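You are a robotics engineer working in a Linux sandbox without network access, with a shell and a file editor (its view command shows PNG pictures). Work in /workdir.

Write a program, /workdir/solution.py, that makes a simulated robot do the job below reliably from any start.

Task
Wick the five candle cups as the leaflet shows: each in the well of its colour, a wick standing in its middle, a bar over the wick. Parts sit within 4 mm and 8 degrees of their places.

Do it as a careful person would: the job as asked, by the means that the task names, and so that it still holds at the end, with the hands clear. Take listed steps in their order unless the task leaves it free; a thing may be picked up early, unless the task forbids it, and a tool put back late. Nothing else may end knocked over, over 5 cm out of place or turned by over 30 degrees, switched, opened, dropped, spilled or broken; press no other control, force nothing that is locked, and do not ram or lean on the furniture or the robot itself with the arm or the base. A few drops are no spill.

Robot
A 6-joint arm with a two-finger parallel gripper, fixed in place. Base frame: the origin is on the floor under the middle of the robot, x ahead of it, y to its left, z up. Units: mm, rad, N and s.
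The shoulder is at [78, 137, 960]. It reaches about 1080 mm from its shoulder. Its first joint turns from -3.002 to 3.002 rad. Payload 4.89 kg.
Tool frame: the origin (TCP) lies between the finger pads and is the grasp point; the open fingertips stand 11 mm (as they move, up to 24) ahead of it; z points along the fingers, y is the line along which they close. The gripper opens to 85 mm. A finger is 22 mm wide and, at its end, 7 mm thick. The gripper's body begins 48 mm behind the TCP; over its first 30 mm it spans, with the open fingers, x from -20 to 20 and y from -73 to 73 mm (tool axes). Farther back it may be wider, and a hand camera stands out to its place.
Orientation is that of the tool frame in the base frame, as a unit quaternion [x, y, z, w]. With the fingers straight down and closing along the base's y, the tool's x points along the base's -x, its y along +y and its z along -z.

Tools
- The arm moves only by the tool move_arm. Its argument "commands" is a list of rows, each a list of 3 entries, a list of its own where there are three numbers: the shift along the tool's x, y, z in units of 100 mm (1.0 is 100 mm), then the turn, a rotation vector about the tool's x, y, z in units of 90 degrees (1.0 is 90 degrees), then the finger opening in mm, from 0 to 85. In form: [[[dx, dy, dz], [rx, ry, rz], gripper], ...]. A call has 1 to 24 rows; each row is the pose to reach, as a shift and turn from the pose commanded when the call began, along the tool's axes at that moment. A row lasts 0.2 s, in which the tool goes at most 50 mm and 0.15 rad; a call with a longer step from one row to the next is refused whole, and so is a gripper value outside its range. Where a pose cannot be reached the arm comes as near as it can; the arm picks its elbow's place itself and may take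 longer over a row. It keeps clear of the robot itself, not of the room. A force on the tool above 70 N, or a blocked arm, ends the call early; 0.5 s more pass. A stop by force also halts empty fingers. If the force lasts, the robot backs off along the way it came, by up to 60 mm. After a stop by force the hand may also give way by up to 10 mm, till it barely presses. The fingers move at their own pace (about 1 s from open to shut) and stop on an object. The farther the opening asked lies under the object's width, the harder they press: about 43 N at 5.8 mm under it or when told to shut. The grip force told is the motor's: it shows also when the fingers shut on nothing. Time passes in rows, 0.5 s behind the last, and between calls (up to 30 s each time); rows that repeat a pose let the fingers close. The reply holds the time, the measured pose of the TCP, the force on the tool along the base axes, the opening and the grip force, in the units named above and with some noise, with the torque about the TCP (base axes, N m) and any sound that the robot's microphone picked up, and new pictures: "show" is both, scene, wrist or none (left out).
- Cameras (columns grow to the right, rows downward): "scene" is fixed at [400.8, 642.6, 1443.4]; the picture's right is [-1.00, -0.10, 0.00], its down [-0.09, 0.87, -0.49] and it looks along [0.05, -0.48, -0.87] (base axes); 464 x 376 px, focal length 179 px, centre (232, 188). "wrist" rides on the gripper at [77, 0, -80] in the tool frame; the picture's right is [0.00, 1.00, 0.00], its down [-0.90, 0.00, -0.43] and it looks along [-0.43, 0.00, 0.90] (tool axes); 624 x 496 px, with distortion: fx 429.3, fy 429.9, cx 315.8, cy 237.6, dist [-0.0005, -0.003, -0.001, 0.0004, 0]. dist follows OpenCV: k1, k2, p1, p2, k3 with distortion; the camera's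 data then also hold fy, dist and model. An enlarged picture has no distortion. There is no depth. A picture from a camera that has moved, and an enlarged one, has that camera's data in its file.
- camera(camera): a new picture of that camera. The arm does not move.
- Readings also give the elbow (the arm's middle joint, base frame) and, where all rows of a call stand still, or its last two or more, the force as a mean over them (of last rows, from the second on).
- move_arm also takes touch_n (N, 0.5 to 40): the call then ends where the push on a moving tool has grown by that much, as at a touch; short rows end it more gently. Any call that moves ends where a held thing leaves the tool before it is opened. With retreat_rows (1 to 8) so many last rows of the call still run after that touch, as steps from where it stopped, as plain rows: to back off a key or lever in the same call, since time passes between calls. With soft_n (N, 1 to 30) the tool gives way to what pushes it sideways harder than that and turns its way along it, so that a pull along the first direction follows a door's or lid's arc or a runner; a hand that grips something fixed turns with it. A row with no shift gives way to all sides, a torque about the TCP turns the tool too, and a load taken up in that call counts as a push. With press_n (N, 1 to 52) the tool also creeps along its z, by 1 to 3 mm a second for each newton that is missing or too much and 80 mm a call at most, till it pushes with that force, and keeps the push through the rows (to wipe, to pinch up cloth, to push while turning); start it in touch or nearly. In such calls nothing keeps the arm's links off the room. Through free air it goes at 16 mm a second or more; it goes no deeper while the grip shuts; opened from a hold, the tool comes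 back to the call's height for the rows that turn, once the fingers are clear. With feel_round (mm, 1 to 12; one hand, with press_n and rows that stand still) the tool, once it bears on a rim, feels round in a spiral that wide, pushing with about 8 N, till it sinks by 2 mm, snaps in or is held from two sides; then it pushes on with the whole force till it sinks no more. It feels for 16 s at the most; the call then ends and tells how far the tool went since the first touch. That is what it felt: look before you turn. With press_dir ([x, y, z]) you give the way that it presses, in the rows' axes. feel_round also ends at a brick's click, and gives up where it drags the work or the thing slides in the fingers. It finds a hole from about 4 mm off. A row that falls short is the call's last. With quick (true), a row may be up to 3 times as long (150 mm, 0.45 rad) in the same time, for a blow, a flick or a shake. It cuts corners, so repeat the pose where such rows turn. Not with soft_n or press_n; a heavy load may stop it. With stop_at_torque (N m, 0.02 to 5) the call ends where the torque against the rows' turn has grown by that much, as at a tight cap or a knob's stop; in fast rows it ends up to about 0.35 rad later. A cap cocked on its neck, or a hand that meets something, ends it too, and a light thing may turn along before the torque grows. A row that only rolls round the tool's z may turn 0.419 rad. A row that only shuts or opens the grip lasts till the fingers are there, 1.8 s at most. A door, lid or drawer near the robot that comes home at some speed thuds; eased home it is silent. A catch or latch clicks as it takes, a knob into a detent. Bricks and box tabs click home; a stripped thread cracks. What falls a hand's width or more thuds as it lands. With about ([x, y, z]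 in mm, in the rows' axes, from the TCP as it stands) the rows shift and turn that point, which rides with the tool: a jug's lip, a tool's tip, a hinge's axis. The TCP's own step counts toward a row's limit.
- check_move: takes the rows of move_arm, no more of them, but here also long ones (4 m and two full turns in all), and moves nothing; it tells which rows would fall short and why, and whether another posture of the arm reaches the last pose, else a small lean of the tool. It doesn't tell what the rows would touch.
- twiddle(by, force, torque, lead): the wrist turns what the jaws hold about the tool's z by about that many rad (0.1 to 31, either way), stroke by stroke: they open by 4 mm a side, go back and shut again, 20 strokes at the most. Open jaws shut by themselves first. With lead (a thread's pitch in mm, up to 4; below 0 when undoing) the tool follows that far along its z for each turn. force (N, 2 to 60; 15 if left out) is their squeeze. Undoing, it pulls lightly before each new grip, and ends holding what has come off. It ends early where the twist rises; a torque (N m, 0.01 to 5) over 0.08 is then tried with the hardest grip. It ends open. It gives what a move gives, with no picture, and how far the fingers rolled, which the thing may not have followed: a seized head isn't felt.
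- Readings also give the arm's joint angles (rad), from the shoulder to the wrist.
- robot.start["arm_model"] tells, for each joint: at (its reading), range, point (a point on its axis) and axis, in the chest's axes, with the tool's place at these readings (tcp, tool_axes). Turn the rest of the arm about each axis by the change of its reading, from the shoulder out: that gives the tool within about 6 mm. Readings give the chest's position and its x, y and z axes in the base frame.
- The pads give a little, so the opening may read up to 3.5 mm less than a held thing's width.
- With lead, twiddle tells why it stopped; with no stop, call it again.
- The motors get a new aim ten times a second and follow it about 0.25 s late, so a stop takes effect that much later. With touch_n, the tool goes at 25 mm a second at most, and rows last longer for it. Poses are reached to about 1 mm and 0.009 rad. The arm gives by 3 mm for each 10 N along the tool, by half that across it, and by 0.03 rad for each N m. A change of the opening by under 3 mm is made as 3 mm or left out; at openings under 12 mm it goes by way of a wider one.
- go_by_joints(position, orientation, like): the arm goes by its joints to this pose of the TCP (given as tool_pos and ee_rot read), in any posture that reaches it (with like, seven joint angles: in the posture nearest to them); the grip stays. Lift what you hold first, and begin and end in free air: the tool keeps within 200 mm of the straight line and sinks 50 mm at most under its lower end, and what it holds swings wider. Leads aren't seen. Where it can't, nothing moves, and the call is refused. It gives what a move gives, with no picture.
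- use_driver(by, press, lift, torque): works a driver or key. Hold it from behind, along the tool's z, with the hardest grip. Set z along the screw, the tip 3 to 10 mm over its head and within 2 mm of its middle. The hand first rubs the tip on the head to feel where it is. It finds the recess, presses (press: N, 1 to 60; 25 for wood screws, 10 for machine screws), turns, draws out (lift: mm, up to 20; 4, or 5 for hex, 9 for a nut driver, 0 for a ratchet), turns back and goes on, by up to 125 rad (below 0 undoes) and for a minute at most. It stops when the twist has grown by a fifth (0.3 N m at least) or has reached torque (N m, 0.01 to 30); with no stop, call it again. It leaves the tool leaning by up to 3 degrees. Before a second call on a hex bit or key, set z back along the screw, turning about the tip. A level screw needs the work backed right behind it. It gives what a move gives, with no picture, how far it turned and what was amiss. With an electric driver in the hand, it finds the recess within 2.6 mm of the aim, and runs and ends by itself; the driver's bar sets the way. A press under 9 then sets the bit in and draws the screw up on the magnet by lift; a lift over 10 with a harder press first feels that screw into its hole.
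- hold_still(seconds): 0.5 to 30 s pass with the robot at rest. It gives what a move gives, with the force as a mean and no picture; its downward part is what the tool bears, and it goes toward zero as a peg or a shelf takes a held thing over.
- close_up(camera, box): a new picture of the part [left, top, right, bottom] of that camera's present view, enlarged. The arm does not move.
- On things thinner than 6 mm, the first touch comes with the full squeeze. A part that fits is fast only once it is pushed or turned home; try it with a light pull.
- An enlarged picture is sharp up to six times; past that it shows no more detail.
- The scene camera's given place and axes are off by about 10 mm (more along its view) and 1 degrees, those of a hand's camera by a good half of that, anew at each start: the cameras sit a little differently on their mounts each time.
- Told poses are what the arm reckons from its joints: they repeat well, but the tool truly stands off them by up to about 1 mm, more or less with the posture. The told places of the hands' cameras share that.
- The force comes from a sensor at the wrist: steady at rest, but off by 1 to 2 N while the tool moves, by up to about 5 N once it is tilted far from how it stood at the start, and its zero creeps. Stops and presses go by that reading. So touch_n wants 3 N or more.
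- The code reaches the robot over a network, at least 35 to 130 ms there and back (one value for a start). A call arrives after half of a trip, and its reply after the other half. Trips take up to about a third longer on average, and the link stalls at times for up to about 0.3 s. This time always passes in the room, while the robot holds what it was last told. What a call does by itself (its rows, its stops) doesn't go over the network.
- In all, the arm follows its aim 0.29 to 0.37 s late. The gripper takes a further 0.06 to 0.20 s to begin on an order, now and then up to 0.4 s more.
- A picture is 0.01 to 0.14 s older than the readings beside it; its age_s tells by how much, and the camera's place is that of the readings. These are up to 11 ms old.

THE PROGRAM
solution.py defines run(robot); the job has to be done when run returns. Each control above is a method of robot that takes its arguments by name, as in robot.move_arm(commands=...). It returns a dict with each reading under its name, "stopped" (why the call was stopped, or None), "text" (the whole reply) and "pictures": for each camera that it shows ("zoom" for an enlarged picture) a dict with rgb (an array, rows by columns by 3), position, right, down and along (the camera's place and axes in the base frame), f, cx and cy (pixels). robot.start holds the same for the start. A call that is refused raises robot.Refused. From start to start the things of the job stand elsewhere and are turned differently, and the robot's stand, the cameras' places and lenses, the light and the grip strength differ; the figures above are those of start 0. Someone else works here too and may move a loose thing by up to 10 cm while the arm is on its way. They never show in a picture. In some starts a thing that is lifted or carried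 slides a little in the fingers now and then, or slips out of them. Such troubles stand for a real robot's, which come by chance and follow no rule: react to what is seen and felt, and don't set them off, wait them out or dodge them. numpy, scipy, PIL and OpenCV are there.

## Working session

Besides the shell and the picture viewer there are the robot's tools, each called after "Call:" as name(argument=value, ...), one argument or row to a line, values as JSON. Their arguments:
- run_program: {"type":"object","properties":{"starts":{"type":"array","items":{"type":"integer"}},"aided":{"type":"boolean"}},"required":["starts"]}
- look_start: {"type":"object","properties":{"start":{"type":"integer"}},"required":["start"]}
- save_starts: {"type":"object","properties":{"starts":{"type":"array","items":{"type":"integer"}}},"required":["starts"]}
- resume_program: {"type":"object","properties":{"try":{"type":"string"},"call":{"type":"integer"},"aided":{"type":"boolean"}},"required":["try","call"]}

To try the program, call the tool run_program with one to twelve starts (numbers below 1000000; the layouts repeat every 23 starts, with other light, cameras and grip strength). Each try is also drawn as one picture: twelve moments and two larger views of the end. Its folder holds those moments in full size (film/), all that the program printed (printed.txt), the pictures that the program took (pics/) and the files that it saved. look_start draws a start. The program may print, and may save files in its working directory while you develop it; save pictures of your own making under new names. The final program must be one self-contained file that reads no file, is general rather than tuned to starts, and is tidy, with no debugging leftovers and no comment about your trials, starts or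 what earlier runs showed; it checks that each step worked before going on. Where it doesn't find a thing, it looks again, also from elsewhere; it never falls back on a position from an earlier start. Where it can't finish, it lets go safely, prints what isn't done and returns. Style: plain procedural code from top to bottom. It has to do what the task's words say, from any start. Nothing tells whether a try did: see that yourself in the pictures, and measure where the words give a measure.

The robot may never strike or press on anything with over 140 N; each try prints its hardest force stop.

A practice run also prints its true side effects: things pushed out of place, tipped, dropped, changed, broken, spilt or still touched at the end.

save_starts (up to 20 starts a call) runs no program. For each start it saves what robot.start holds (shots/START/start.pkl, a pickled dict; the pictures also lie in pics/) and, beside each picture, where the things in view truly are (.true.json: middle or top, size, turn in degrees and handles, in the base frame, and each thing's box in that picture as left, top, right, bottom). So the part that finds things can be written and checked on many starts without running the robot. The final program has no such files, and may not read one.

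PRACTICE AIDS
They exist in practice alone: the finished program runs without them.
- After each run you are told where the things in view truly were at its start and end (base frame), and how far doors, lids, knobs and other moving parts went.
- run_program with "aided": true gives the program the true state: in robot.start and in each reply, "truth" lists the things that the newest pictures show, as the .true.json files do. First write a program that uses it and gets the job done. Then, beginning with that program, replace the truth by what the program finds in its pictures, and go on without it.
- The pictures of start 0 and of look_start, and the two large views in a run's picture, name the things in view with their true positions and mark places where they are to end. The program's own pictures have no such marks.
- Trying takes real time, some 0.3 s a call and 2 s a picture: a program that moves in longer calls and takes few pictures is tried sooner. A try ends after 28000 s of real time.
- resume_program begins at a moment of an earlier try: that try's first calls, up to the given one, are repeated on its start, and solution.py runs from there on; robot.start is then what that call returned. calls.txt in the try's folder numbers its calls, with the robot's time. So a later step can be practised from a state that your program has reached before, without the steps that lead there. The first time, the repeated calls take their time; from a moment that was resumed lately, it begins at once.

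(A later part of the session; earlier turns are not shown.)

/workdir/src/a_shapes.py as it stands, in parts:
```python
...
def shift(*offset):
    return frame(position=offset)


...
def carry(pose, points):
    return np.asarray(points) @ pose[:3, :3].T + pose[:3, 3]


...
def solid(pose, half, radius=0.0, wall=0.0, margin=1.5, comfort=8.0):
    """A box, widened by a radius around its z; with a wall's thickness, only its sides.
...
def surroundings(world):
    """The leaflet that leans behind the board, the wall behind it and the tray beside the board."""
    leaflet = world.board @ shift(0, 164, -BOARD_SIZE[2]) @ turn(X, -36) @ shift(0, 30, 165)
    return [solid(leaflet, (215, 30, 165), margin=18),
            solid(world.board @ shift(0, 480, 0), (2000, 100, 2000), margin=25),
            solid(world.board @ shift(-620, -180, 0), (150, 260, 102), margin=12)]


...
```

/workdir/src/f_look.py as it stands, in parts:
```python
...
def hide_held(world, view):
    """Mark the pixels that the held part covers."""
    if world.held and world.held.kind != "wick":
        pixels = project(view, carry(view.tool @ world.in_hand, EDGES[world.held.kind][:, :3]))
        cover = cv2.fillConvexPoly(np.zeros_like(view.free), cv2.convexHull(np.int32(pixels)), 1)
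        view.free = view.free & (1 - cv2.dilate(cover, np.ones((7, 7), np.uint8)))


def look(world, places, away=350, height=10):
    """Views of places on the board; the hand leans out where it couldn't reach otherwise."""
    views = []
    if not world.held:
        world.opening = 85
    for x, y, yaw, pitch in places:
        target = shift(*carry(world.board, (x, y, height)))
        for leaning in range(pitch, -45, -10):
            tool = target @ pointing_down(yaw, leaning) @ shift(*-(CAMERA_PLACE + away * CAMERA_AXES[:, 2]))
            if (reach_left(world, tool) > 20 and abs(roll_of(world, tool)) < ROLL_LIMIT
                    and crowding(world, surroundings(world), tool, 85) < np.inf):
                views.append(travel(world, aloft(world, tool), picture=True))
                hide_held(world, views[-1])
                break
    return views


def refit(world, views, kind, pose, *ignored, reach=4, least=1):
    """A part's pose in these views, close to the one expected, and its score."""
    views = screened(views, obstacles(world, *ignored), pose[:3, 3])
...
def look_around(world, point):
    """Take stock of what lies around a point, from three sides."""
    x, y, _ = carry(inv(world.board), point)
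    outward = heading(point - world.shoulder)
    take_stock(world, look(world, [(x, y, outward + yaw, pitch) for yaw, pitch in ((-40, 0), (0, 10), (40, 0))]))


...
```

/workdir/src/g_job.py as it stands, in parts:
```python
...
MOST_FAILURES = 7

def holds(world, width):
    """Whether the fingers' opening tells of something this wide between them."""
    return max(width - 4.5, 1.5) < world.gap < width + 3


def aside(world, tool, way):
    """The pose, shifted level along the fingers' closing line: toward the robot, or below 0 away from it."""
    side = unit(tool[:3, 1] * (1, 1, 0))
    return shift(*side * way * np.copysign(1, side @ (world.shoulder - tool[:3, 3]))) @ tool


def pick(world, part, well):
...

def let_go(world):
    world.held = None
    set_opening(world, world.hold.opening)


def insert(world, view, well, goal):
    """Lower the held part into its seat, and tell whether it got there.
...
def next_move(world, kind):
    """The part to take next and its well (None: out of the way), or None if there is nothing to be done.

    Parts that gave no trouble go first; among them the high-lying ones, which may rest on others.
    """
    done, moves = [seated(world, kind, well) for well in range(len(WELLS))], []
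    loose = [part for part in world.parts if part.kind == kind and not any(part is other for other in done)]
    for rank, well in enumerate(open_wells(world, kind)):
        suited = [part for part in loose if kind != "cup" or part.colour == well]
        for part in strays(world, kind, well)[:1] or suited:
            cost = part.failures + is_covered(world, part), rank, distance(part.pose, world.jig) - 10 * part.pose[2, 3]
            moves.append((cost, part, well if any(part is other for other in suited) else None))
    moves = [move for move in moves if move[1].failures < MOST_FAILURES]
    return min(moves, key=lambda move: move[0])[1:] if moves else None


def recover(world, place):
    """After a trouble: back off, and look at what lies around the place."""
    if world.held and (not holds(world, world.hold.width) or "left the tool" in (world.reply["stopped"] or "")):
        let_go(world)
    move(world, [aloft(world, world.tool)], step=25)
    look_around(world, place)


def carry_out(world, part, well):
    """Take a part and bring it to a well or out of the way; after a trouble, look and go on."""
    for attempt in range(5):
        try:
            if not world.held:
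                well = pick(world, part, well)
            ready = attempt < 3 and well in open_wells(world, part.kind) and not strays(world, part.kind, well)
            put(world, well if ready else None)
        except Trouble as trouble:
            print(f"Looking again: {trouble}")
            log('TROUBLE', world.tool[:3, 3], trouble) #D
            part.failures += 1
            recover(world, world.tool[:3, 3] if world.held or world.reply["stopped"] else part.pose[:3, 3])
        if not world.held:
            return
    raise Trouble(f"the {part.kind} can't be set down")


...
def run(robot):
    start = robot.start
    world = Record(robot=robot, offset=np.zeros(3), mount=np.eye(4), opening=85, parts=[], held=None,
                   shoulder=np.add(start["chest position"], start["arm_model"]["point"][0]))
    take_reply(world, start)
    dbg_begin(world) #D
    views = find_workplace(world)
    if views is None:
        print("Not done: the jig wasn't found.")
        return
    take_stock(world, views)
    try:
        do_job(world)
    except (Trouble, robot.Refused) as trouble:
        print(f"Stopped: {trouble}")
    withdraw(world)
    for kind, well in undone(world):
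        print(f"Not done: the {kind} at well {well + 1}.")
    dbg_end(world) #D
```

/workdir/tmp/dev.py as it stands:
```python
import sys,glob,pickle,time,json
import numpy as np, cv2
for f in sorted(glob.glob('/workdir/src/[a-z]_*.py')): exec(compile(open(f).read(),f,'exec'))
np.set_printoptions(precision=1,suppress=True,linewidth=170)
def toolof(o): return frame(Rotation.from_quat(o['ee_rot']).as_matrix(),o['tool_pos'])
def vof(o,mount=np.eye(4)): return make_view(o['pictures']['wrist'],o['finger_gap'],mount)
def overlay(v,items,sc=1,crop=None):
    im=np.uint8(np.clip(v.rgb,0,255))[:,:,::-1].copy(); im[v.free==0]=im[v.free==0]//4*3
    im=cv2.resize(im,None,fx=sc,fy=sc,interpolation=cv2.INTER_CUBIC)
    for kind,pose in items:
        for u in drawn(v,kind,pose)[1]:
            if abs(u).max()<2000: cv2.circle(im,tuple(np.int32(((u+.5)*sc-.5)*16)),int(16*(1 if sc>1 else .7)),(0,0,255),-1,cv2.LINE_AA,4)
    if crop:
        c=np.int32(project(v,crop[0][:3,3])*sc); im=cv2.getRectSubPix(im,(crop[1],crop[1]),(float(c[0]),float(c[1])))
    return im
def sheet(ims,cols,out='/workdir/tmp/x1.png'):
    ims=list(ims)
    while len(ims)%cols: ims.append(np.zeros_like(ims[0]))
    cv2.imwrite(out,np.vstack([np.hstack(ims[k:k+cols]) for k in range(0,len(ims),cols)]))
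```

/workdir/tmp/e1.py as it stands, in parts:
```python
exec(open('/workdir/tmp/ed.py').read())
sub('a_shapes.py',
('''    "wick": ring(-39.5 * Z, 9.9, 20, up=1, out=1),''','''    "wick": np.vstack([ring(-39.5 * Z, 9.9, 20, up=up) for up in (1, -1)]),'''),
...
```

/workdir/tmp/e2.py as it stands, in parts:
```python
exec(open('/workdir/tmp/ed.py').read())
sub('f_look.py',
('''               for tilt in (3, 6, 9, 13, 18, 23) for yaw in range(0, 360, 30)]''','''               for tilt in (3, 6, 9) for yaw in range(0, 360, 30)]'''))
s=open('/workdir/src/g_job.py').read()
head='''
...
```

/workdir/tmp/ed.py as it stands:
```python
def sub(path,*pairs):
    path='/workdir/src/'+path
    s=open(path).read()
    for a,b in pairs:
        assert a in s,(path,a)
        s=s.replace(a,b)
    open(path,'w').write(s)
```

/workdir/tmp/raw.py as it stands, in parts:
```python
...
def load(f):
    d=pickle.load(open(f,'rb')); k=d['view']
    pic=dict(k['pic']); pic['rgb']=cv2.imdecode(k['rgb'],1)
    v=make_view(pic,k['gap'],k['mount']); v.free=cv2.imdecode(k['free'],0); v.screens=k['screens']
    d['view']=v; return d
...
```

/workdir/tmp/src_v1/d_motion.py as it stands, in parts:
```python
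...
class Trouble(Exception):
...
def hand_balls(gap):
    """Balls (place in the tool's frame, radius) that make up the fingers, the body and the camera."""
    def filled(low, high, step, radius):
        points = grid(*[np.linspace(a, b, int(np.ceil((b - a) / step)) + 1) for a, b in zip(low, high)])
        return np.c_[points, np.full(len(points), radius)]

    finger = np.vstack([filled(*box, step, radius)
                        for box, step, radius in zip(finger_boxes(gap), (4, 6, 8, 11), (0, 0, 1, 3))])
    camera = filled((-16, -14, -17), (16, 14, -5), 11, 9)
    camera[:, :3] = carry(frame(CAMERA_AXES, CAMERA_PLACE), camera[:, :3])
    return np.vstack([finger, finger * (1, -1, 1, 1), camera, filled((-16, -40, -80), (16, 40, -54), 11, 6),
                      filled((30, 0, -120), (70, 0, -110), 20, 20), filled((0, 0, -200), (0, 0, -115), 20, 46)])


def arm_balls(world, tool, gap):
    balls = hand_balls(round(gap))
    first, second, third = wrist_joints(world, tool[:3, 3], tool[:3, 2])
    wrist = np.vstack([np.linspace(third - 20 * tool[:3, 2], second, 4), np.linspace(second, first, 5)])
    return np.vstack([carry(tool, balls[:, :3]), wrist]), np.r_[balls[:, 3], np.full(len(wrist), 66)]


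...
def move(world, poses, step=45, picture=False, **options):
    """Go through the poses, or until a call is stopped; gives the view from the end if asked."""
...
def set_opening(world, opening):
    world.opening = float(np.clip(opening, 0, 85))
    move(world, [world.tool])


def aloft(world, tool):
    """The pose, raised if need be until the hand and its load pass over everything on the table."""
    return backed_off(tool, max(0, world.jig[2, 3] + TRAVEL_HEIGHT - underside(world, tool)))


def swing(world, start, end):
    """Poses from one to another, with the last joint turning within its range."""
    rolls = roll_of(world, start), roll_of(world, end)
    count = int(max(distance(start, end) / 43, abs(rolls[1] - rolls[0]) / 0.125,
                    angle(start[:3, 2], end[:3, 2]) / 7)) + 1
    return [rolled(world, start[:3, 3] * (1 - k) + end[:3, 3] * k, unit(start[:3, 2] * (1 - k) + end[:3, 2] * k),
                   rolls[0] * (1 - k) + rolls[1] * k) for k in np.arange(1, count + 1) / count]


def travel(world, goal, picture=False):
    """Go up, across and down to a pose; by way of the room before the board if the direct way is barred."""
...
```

View /workdir/tmp/x1.png

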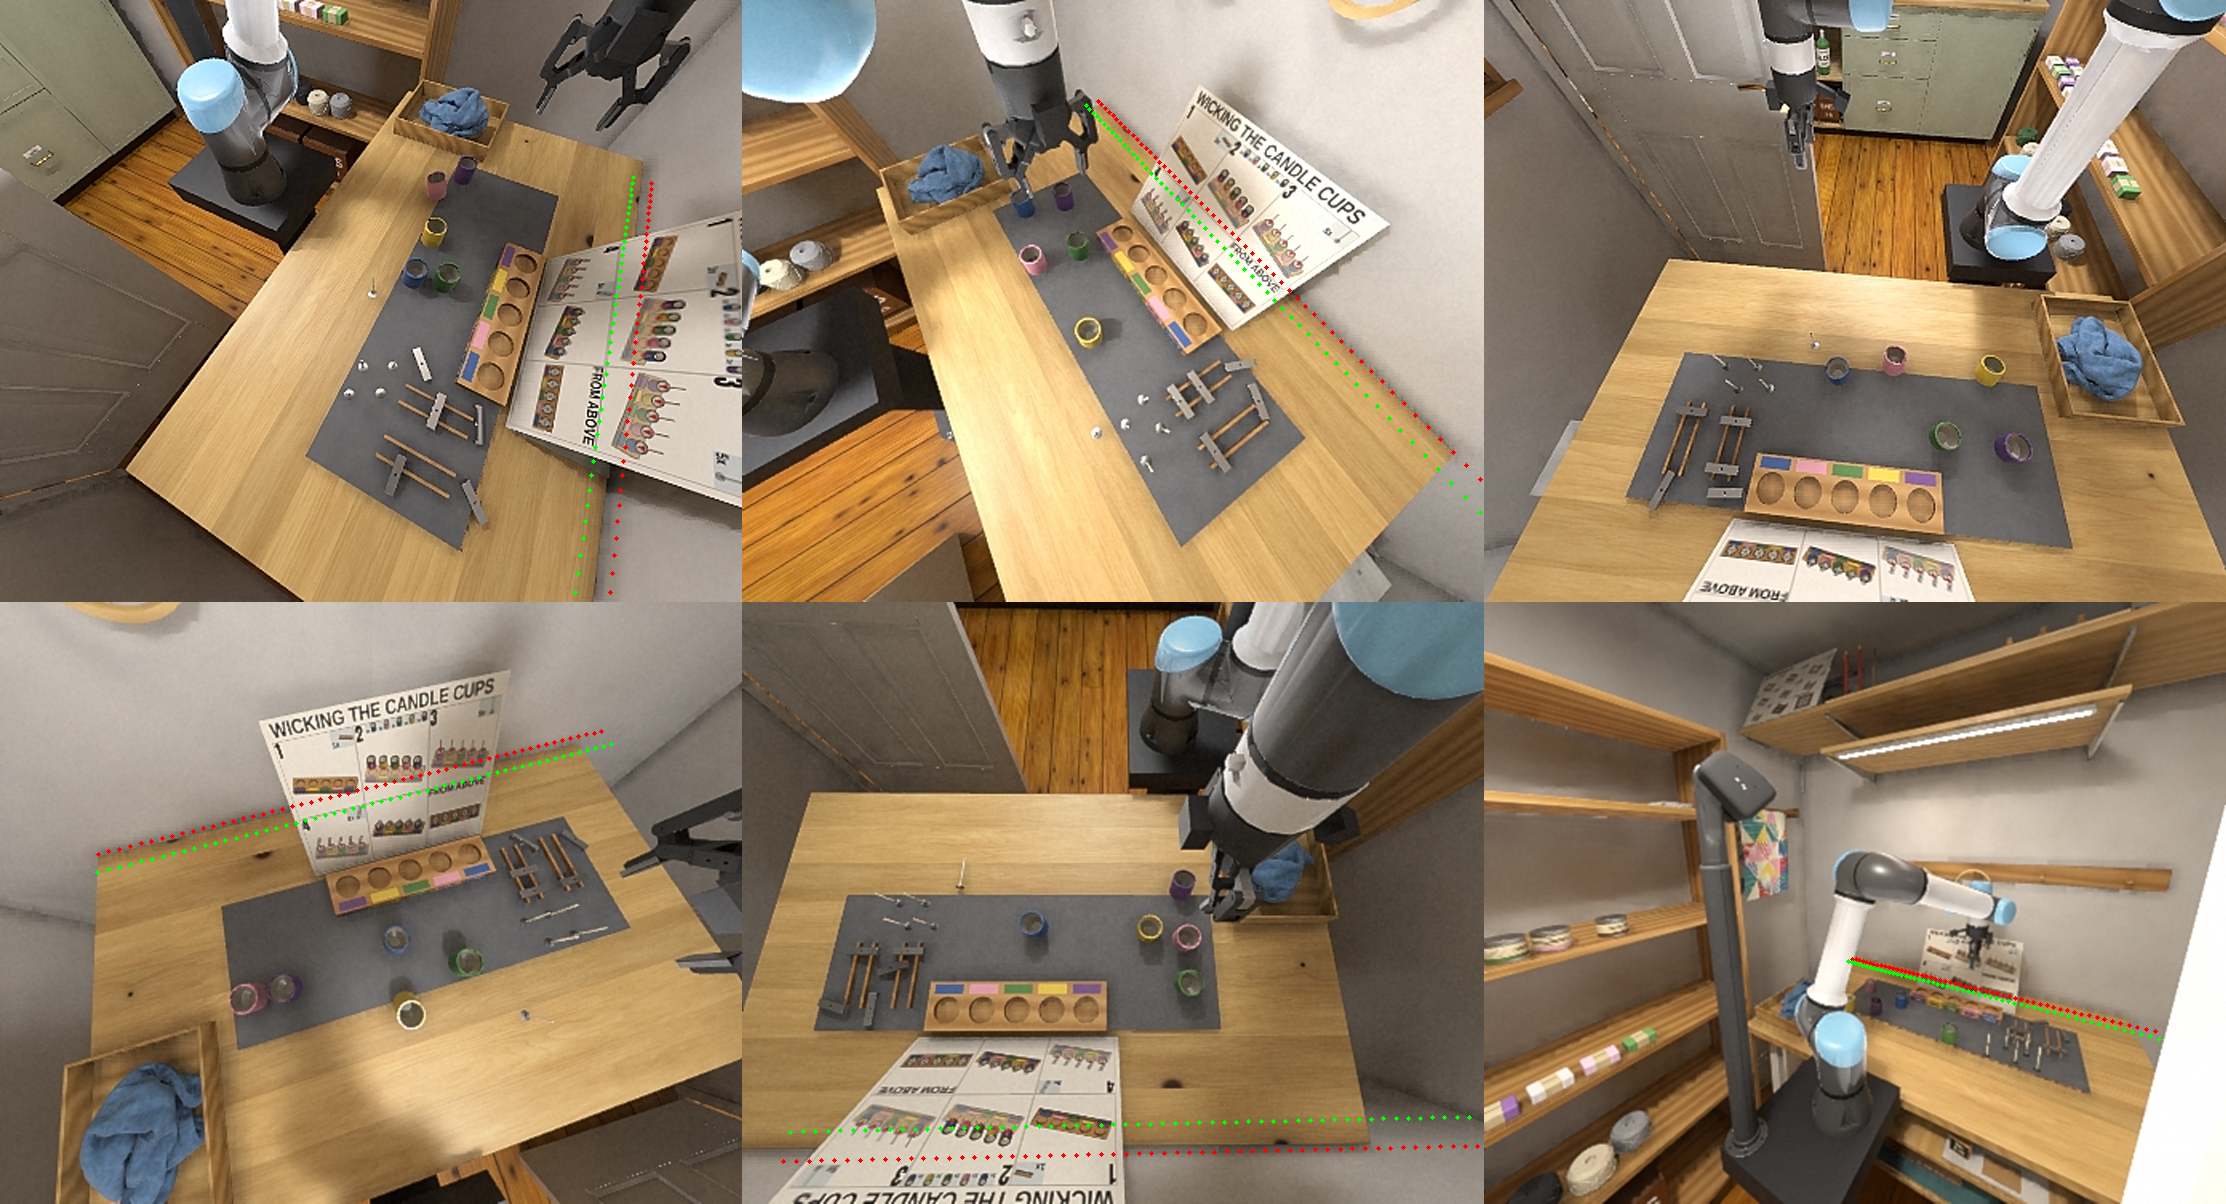

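```bash
cd /workdir; cat > tmp/t9.py <<'E'
exec(open('/workdir/tmp/dev.py').read())
def ray(s,u,v):
    p=pickle.load(open(f'shots/{s}/start.pkl','rb'))['pictures']['scene']; R=np.c_[p['right'],p['down'],p['along']]
    return np.array(p['position']), R@np.array([(u-p['cx'])/p['f'],(v-p['cy'])/p['f'],1])
def hit(s,U,V,axis,val,ox=0,oy=0):
    o,d=ray(s,(U-ox)/1.6,(V-oy)/1.6); return o+d*(val-o[axis])/d[axis]
print('rail s4 (board 186,574)',[hit(4,U,V,1,574+370,1484,602) for U,V in ((2168,868),(2168,890),(1920,862))])
print('door s14 (board 105,584)',[hit(14,U,V,2,0) for U,V in ((75,205),(225,315))])
print('table s14',[hit(14,U,V,2,740) for U,V in ((127,470),(412,92),(643,162),(600,590))])
print('table s2 (208,623)',[hit(2,U,V,2,740,742) for U,V in ((878,190),(1455,455),(1100,100))])
print('table s6 (205,584)',[hit(6,U,V,2,740,0,602) for U,V in ((97,858),(575,745))])
print('table s20 (405,584)',[hit(20,U,V,2,740,742,602) for U,V in ((812,793),(1368,1143),(742,1147))])
print('hoop s6',[hit(6,U,V,1,584+350,0,602) for U,V in ((130,625),(178,608))])
st=pickle.load(open(f'shots/4/start.pkl','rb'))['pictures']['scene']
ims=[]
for s in range(23):
    p=pickle.load(open(f'shots/{s}/start.pkl','rb'))['pictures']['scene']
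    if p['position'][1]<0: print(s,p['position']); ims.append(cv2.resize(p['rgb'][60:260,180:464,::-1],None,fx=2.5,fy=2.5,interpolation=cv2.INTER_CUBIC))
sheet(ims[:6],3)
E
python tmp/t9.py
```

```text
rail s4 (board 186,574) [array([ 809.6,  944. , 1368.2]), array([ 821.7,  944. , 1291.1]), array([ -87.4,  944. , 1359.9])]
door s14 (board 105,584) [array([  192.2, -1791.2,     0. ]), array([ 358.2, -410.4,    0. ])]
table s14 [array([700.1, 146.5, 740. ]), array([-589.9,  167.8,  740. ]), array([-582.2,  934.8,  740. ]), array([479.8, 948.8, 740. ])]
table s2 (208,623) [array([-471. ,  233.1,  740. ]), array([ 804.4, 1001.2,  740. ]), array([-501.6, 1012.3,  740. ])]
table s6 (205,584) [array([-501.7,  953.4,  740. ]), array([775.3, 939.3, 740. ])]
table s20 (405,584) [array([1034. ,  119.7,  740. ]), array([-282.8,  955.2,  740. ]), array([964.1, 938.2, 740. ])]
hoop s6 [array([ -97.2,  934. , 1106.9]), array([ -41.2,  934. , 1113.1])]
4 [ 392.3 -487.4 1452.6]
7 [  47.4 -485.4 1454. ]
10 [  53.8 -489.8 1446.3]
22 [ 400.4 -485.5 1291.4]
```

View /workdir/tmp/x1.png

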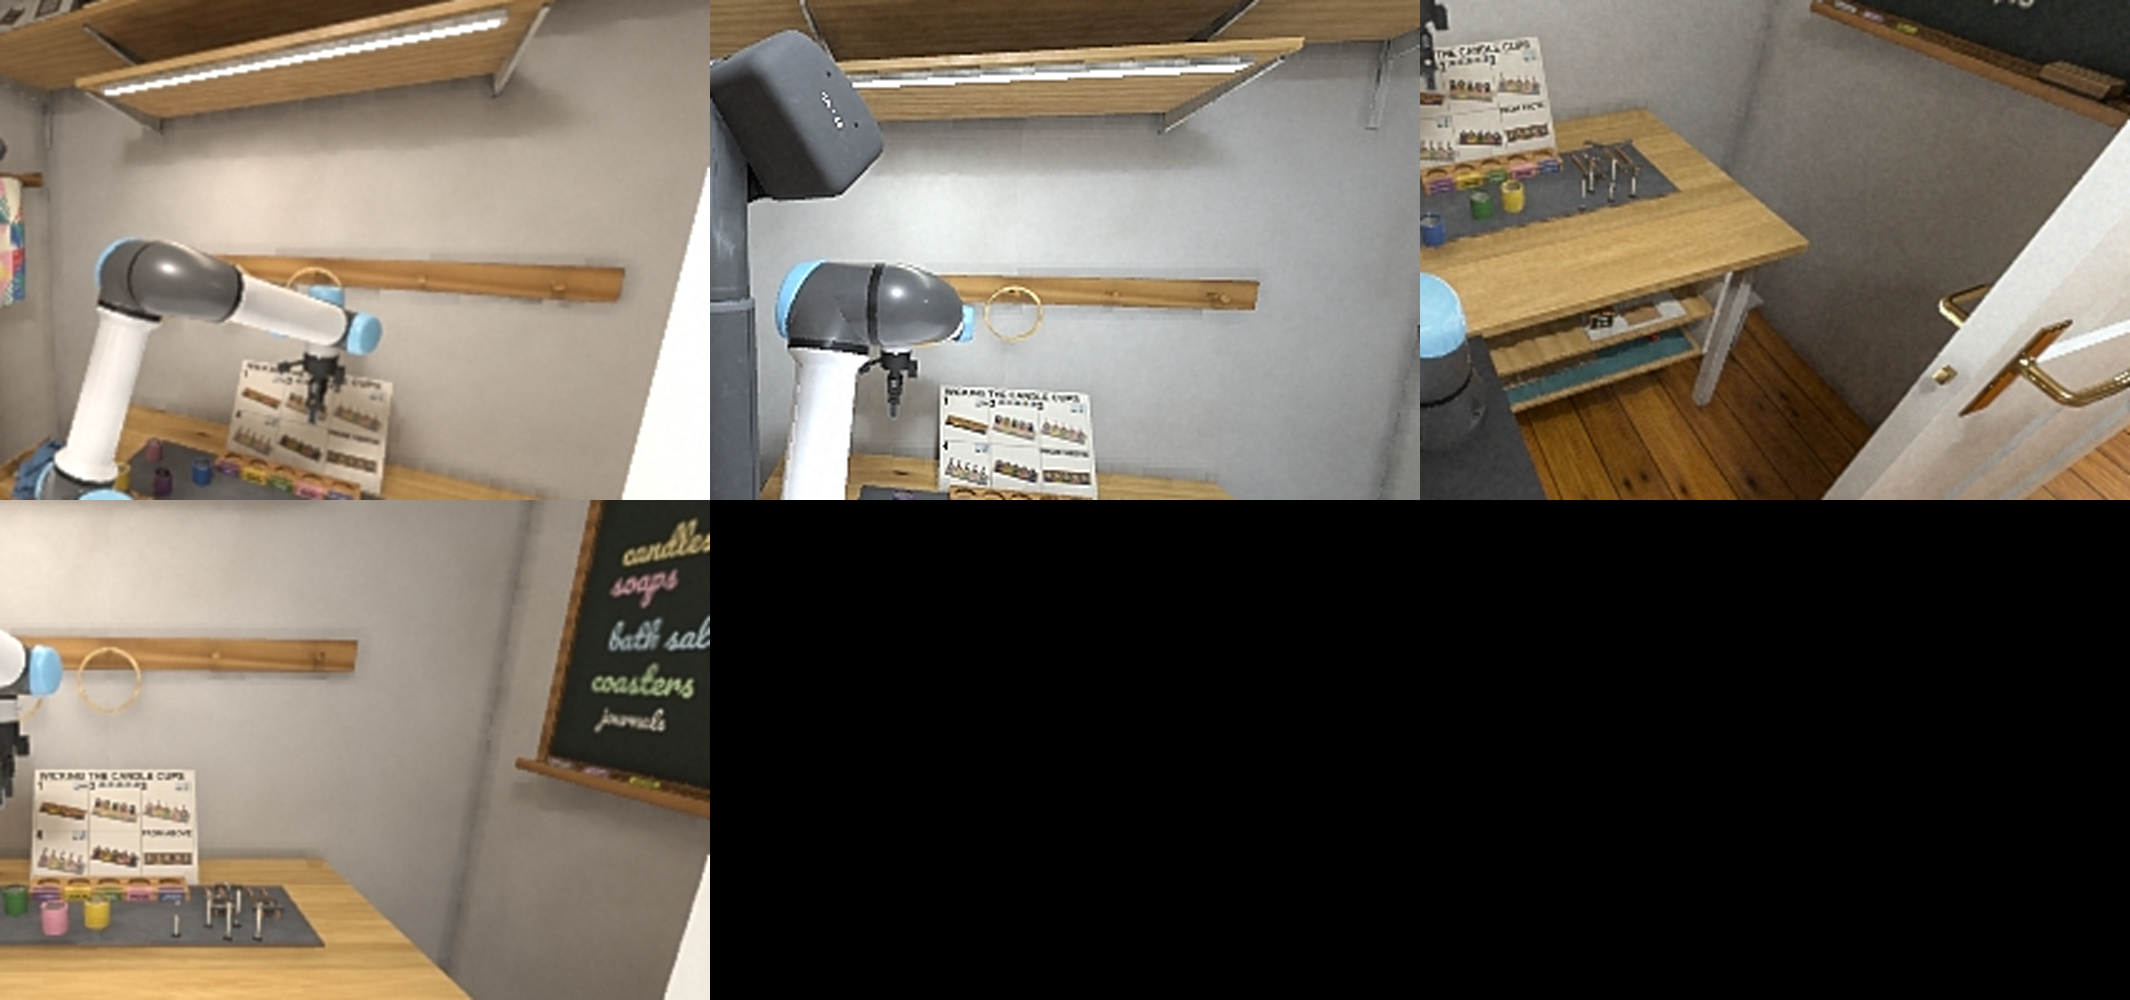

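```bash
cd /workdir; cat > tmp/t10.py <<'E'
exec(open('/workdir/tmp/dev.py').read())
ims=[]
for s in range(26):
    st=pickle.load(open(f'shots/{s}/start.pkl','rb')); p=st['pictures']['scene']; tool=toolof(st)
    R=np.c_[p['right'],p['down'],p['along']]
    c=(carry(tool,(0,0,-110))-p['position'])@R
    if not(200<c[2] and np.linalg.norm(c)<620 and abs(c[0]/c[2]*p['f'])<180 and abs(c[1]/c[2]*p['f'])<140): continue
    k=c[2]/p['f']*1.3
    im=cv2.resize(p['rgb'][:,:,::-1],None,fx=k,fy=k,interpolation=cv2.INTER_CUBIC)
    pr=lambda P:(((P-p['position'])@R)[...,:2]/((P-p['position'])@R)[...,2:]*p['f']+(p['cx'],p['cy'])+.5)*k
    w=Record(shoulder=np.add(st["chest position"], st["arm_model"]["point"][0]))
    pts,rad=arm_balls(w,tool,85); ov=im.copy()
    for P,r in zip(pts,rad):
        z=((P-p['position'])@R)[2]
        if z>50: cv2.circle(ov,tuple(np.int32(pr(P))),int(max(r*p['f']/z*k,1)),(0,0,255),-1)
    im=cv2.addWeighted(im,.8,ov,.2,0)
    im=cv2.getRectSubPix(im,(500,500),tuple(map(float,pr(carry(tool,(0,0,-130))))))
    ims.append(cv2.putText(im,str(s),(5,20),0,.7,(0,255,255),2))
sheet(ims[:8],4)
E
python tmp/t10.py
```

```text
(no output)
```

View /workdir/tmp/x1.png

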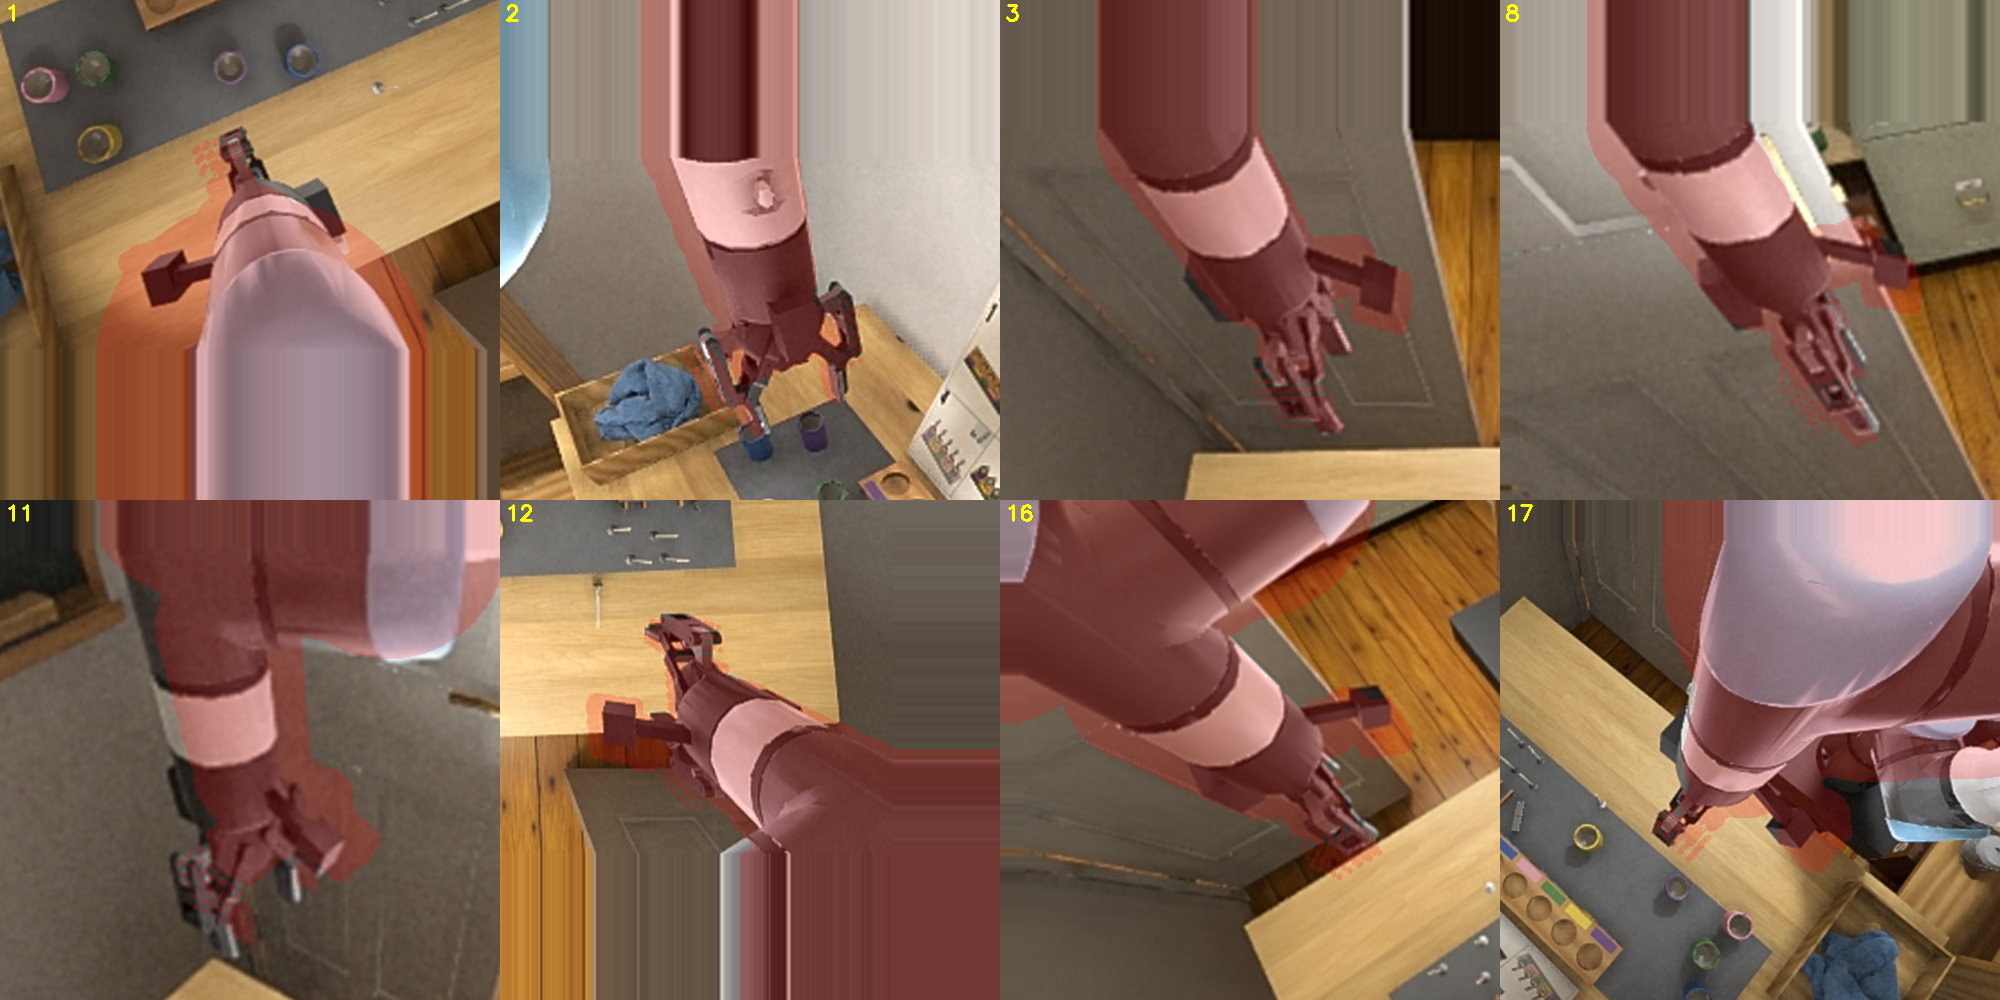

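```bash
cd /workdir; cat > tmp/e3.py <<'E'
exec(open('/workdir/tmp/ed.py').read())
sub('a_shapes.py',
('''    """The leaflet that leans behind the board, the wall behind it and the tray beside the board."""''','''    """The leaflet behind the board, the wall with what hangs on it, and the tray beside the board."""'''),
('''solid(world.board @ shift(0, 480, 0), (2000, 100, 2000), margin=25)''','''solid(world.board @ shift(0, 420, 0), (2000, 100, 2000), margin=20)'''))
sub('d_motion.py',
('''                      filled((30, 0, -120), (70, 0, -110), 20, 20), filled((0, 0, -200), (0, 0, -115), 20, 46)])''',
'''                      filled((30, 0, -120), (70, 0, -110), 20, 20), filled((0, 0, -200), (0, 0, -115), 20, 46),
                      filled((-50, -24, -135), (-50, 24, -95), 20, 16)])'''),
('''np.linspace(third - 20 * tool[:3, 2], second, 4)''','''third - 30 * tool[:3, 2], np.linspace(third, second, 4)'''),
('''def aloft(world, tool):''','''def holds(world, width):
    """Whether the fingers' opening tells of something this wide between them."""
    return max(width - 4.5, 1.5) < world.gap < width + 3


def let_go(world):
    world.held = None
    set_opening(world, world.hold.opening)


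def aloft(world, tool):'''),
('''def swing(world, start, end):''','''def back_off(world):
    """After a trouble: open the fingers if they have lost their load, and rise."""
    if world.held and (not holds(world, world.hold.width) or "left the tool" in (world.reply["stopped"] or "")):
        let_go(world)
    move(world, [aloft(world, world.tool)], step=25)


def swing(world, start, end):'''))
sub('g_job.py',
('''def holds(world, width):
    """Whether the fingers' opening tells of something this wide between them."""
    return max(width - 4.5, 1.5) < world.gap < width + 3


''',''),
('''def let_go(world):
    world.held = None
    set_opening(world, world.hold.opening)


''',''),
('''def recover(world, place):
    """After a trouble: back off, and look at what lies around the place."""
    if world.held and (not holds(world, world.hold.width) or "left the tool" in (world.reply["stopped"] or "")):
        let_go(world)
    move(world, [aloft(world, world.tool)], step=25)
    look_around(world, place)


''',''),
('''            recover(world, world.tool[:3, 3] if world.held or world.reply["stopped"] else part.pose[:3, 3])
''','''            place = world.tool if world.held or world.reply["stopped"] else part.pose
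            back_off(world)
            look_around(world, place[:3, 3])
'''),
('''    done, moves = [''','''    done, choices = ['''),
('''            moves.append((cost, part, well if any(part is other for other in suited) else None))
    moves = [move for move in moves if move[1].failures < MOST_FAILURES]
    return min(moves, key=lambda move: move[0])[1:] if moves else None''','''            if part.failures < MOST_FAILURES:
                choices.append((cost, part, well if any(part is other for other in suited) else None))
    return min(choices, key=lambda choice: choice[0])[1:] if choices else None'''))
sub('f_look.py',
('''                views.append(travel(world, aloft(world, tool), picture=True))
                hide_held(world, views[-1])
                break
''','''                try:
                    views.append(travel(world, aloft(world, tool), picture=True))
                    hide_held(world, views[-1])
                except Trouble as trouble:
                    print(f"Leaving out a view: {trouble}")
                    back_off(world)
                break
'''))
E
python tmp/e3.py; python tmp/build.py; cat tmp/t5.py | head -40
```

```text
1615 lines
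exec(open('tmp/dev.py').read())
cal=pickle.load(open('tmp/cal.pkl','rb'))
for s in map(int,sys.argv[1:] or cal):
    m,j,b,col=cal[s]; world=Record(jig=j,board=b,colours=col,parts=[],shoulder=np.array([60,0,960.]))
    try: world.parts=pickle.load(open(f'tmp/parts{s}.pkl','rb'))
    except Exception:
        vs=[vof(pickle.load(open(f'runs/007_start{s}/v{k}.pkl','rb')),m) for k in range(9)]
        for k in KINDS: add_parts(world,vs,k)
        pickle.dump(world.parts,open(f'tmp/parts{s}.pkl','wb'))
    for kind in KINDS:
        for w,p in enumerate([p for p in world.parts if p.kind==kind]):
            well=p.colour if kind=='cup' else w
            for it in range(3):
                t=time.time(); P=plan_pick(world,p,well)
                if P is None: print(s,kind,'NONE',p.pose[:3,3],p.mark); p.pose=seat(world,kind,well); break
                a,g=P.tool,P.goal@P.hold.pose
                if P.cost>6 or time.time()-t>2: print(s,kind,p.pose[:3,3],'t%d'%angle(p.pose[:3,2],Z),'well',P.well,'cost %.0f w %d/%d'%(P.cost,P.hold.width,P.hold.opening),'pick lean %d roll %.1f reach %d'%(lean(a),roll_of(world,a),reach_left(world,a)),'put lean %d roll %.1f'%(lean(g),roll_of(world,g)),'%.1fs'%(time.time()-t))
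                if P.well is not None: p.pose=P.goal; break
                p.pose=P.goal if angle(P.goal[:3,2],Z)>40 else shift(*P.goal[:2,3],749+HALF_HEIGHT[kind])@turn(Z,heading(P.goal[:3,0]))
o=pickle.load(open('runs/007_start12/v5.pkl','rb')); T=toolof(o); print(roll_of(world,T),o['joint angles'],abs(rolled(world,T[:3,3],T[:3,2],roll_of(world,T))-T).max())
```

```bash
cd /workdir; time python tmp/t5.py 2>&1 | cut -c1-150
```

```text
0 bar [654.6 670.7 762.5] t0 well 0 cost 7 w 16/34 pick lean 15 roll -2.4 reach 73 put lean 15 roll -0.4 0.1s
0 bar [638.6 709.7 754.4] t1 well 1 cost 38 w 16/25 pick lean 14 roll -2.5 reach 45 put lean 15 roll -0.5 1.3s
1 bar [675.6 627.6 762.2] t1 well 0 cost 21 w 16/25 pick lean 15 roll 0.2 reach 125 put lean 15 roll -0.7 0.5s
1 bar [637.1 754.4 754.5] t0 well 1 cost 23 w 16/34 pick lean 24 roll 1.0 reach 31 put lean 25 roll -0.7 0.6s
1 bar [635.8 687.5 762.2] t15 well 2 cost 9 w 16/34 pick lean 15 roll 0.8 reach 87 put lean 0 roll -0.5 0.2s
1 bar [536.9 612.3 762. ] t0 well 3 cost 11 w 16/34 pick lean 15 roll 0.3 reach 227 put lean 15 roll -0.5 0.2s
1 bar [563.8 758.4 754.3] t1 well 4 cost 10 w 16/34 pick lean 15 roll -0.4 reach 64 put lean 15 roll -0.4 0.1s
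12 wick [429.7 374.2 745.9] t95 well None cost 58 w 3/21 pick lean 50 roll 1.8 reach 529 put lean 45 roll -0.2 0.7s
12 bar [628.4 696.6 758.3] t32 well 0 cost 30 w 66/84 pick lean 2 roll -0.7 reach 27 put lean 35 roll 1.5 0.9s
12 bar [572.1 739.7 751.1] t10 well 3 cost 9 w 66/84 pick lean 11 roll -0.5 reach 70 put lean 15 roll 1.1 0.1s
12 bar [634.1 564.5 761.3] t8 well 4 cost 7 w 66/84 pick lean 8 roll -1.6 reach 78 put lean 0 roll 0.9 0.1s
14 bar [483.3 592.2 761.4] t10 well 1 cost 6 w 66/84 pick lean 10 roll -0.9 reach 164 put lean 0 roll -1.7 0.1s
14 bar [342.3 699.4 756.6] t89 well None cost 29 w 8/17 pick lean 0 roll -2.5 reach 160 put lean 0 roll -0.5 6.6s
14 bar [195.8 499.7 761.3] t89 well 3 cost 48 w 66/84 pick lean 55 roll 0.5 reach 288 put lean 35 roll -2.2 1.6s
14 bar [461.1 732.2 750.3] t7 well 4 cost 6 w 16/34 pick lean 7 roll 0.0 reach 66 put lean 0 roll -0.5 0.1s
17 bar [683.4 542.7 761.6] t17 well 0 cost 8 w 16/34 pick lean 12 roll 0.6 reach 130 put lean 15 roll -0.4 0.1s
17 bar [625.8 606.6 762.5] t13 well 1 cost 8 w 16/34 pick lean 1 roll 0.7 reach 85 put lean 15 roll -0.5 0.2s
17 bar [704.5 609.4 762.7] t0 well 2 cost 6 w 16/34 pick lean 14 roll 0.6 reach 84 put lean 15 roll -0.6 0.1s
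20 wick [572.8 377.  746.6] t95 well None cost 57 w 3/21 pick lean 50 roll 1.6 reach 382 put lean 45 roll -0.4 0.6s
20 bar [755.6 569.4 762.4] t1 well 1 cost 7 w 16/34 pick lean 15 roll 0.6 reach 80 put lean 15 roll -0.6 0.1s
20 bar [685.7 606.3 760.5] t9 well 2 cost 9 w 16/34 pick lean 6 roll 0.3 reach 66 put lean 15 roll -0.7 0.1s
20 bar [795.6 682.2 760.4] t8 well 3 cost 51 w 16/25 pick lean 29 roll 1.0 reach 16 put lean 35 roll -0.8 1.5s
20 bar [718.1 688.9 754.9] t2 well 4 cost 17 w 66/84 pick lean 17 roll 0.7 reach 22 put lean 15 roll 0.8 0.3s
-0.9136884909264841 [0.644, 0.379, 0.0, 1.473, 1.693, 1.773, -0.915] 1.020961093445294e-12
real	0m19.976s
user	0m19.144s
sys	0m0.050s
```

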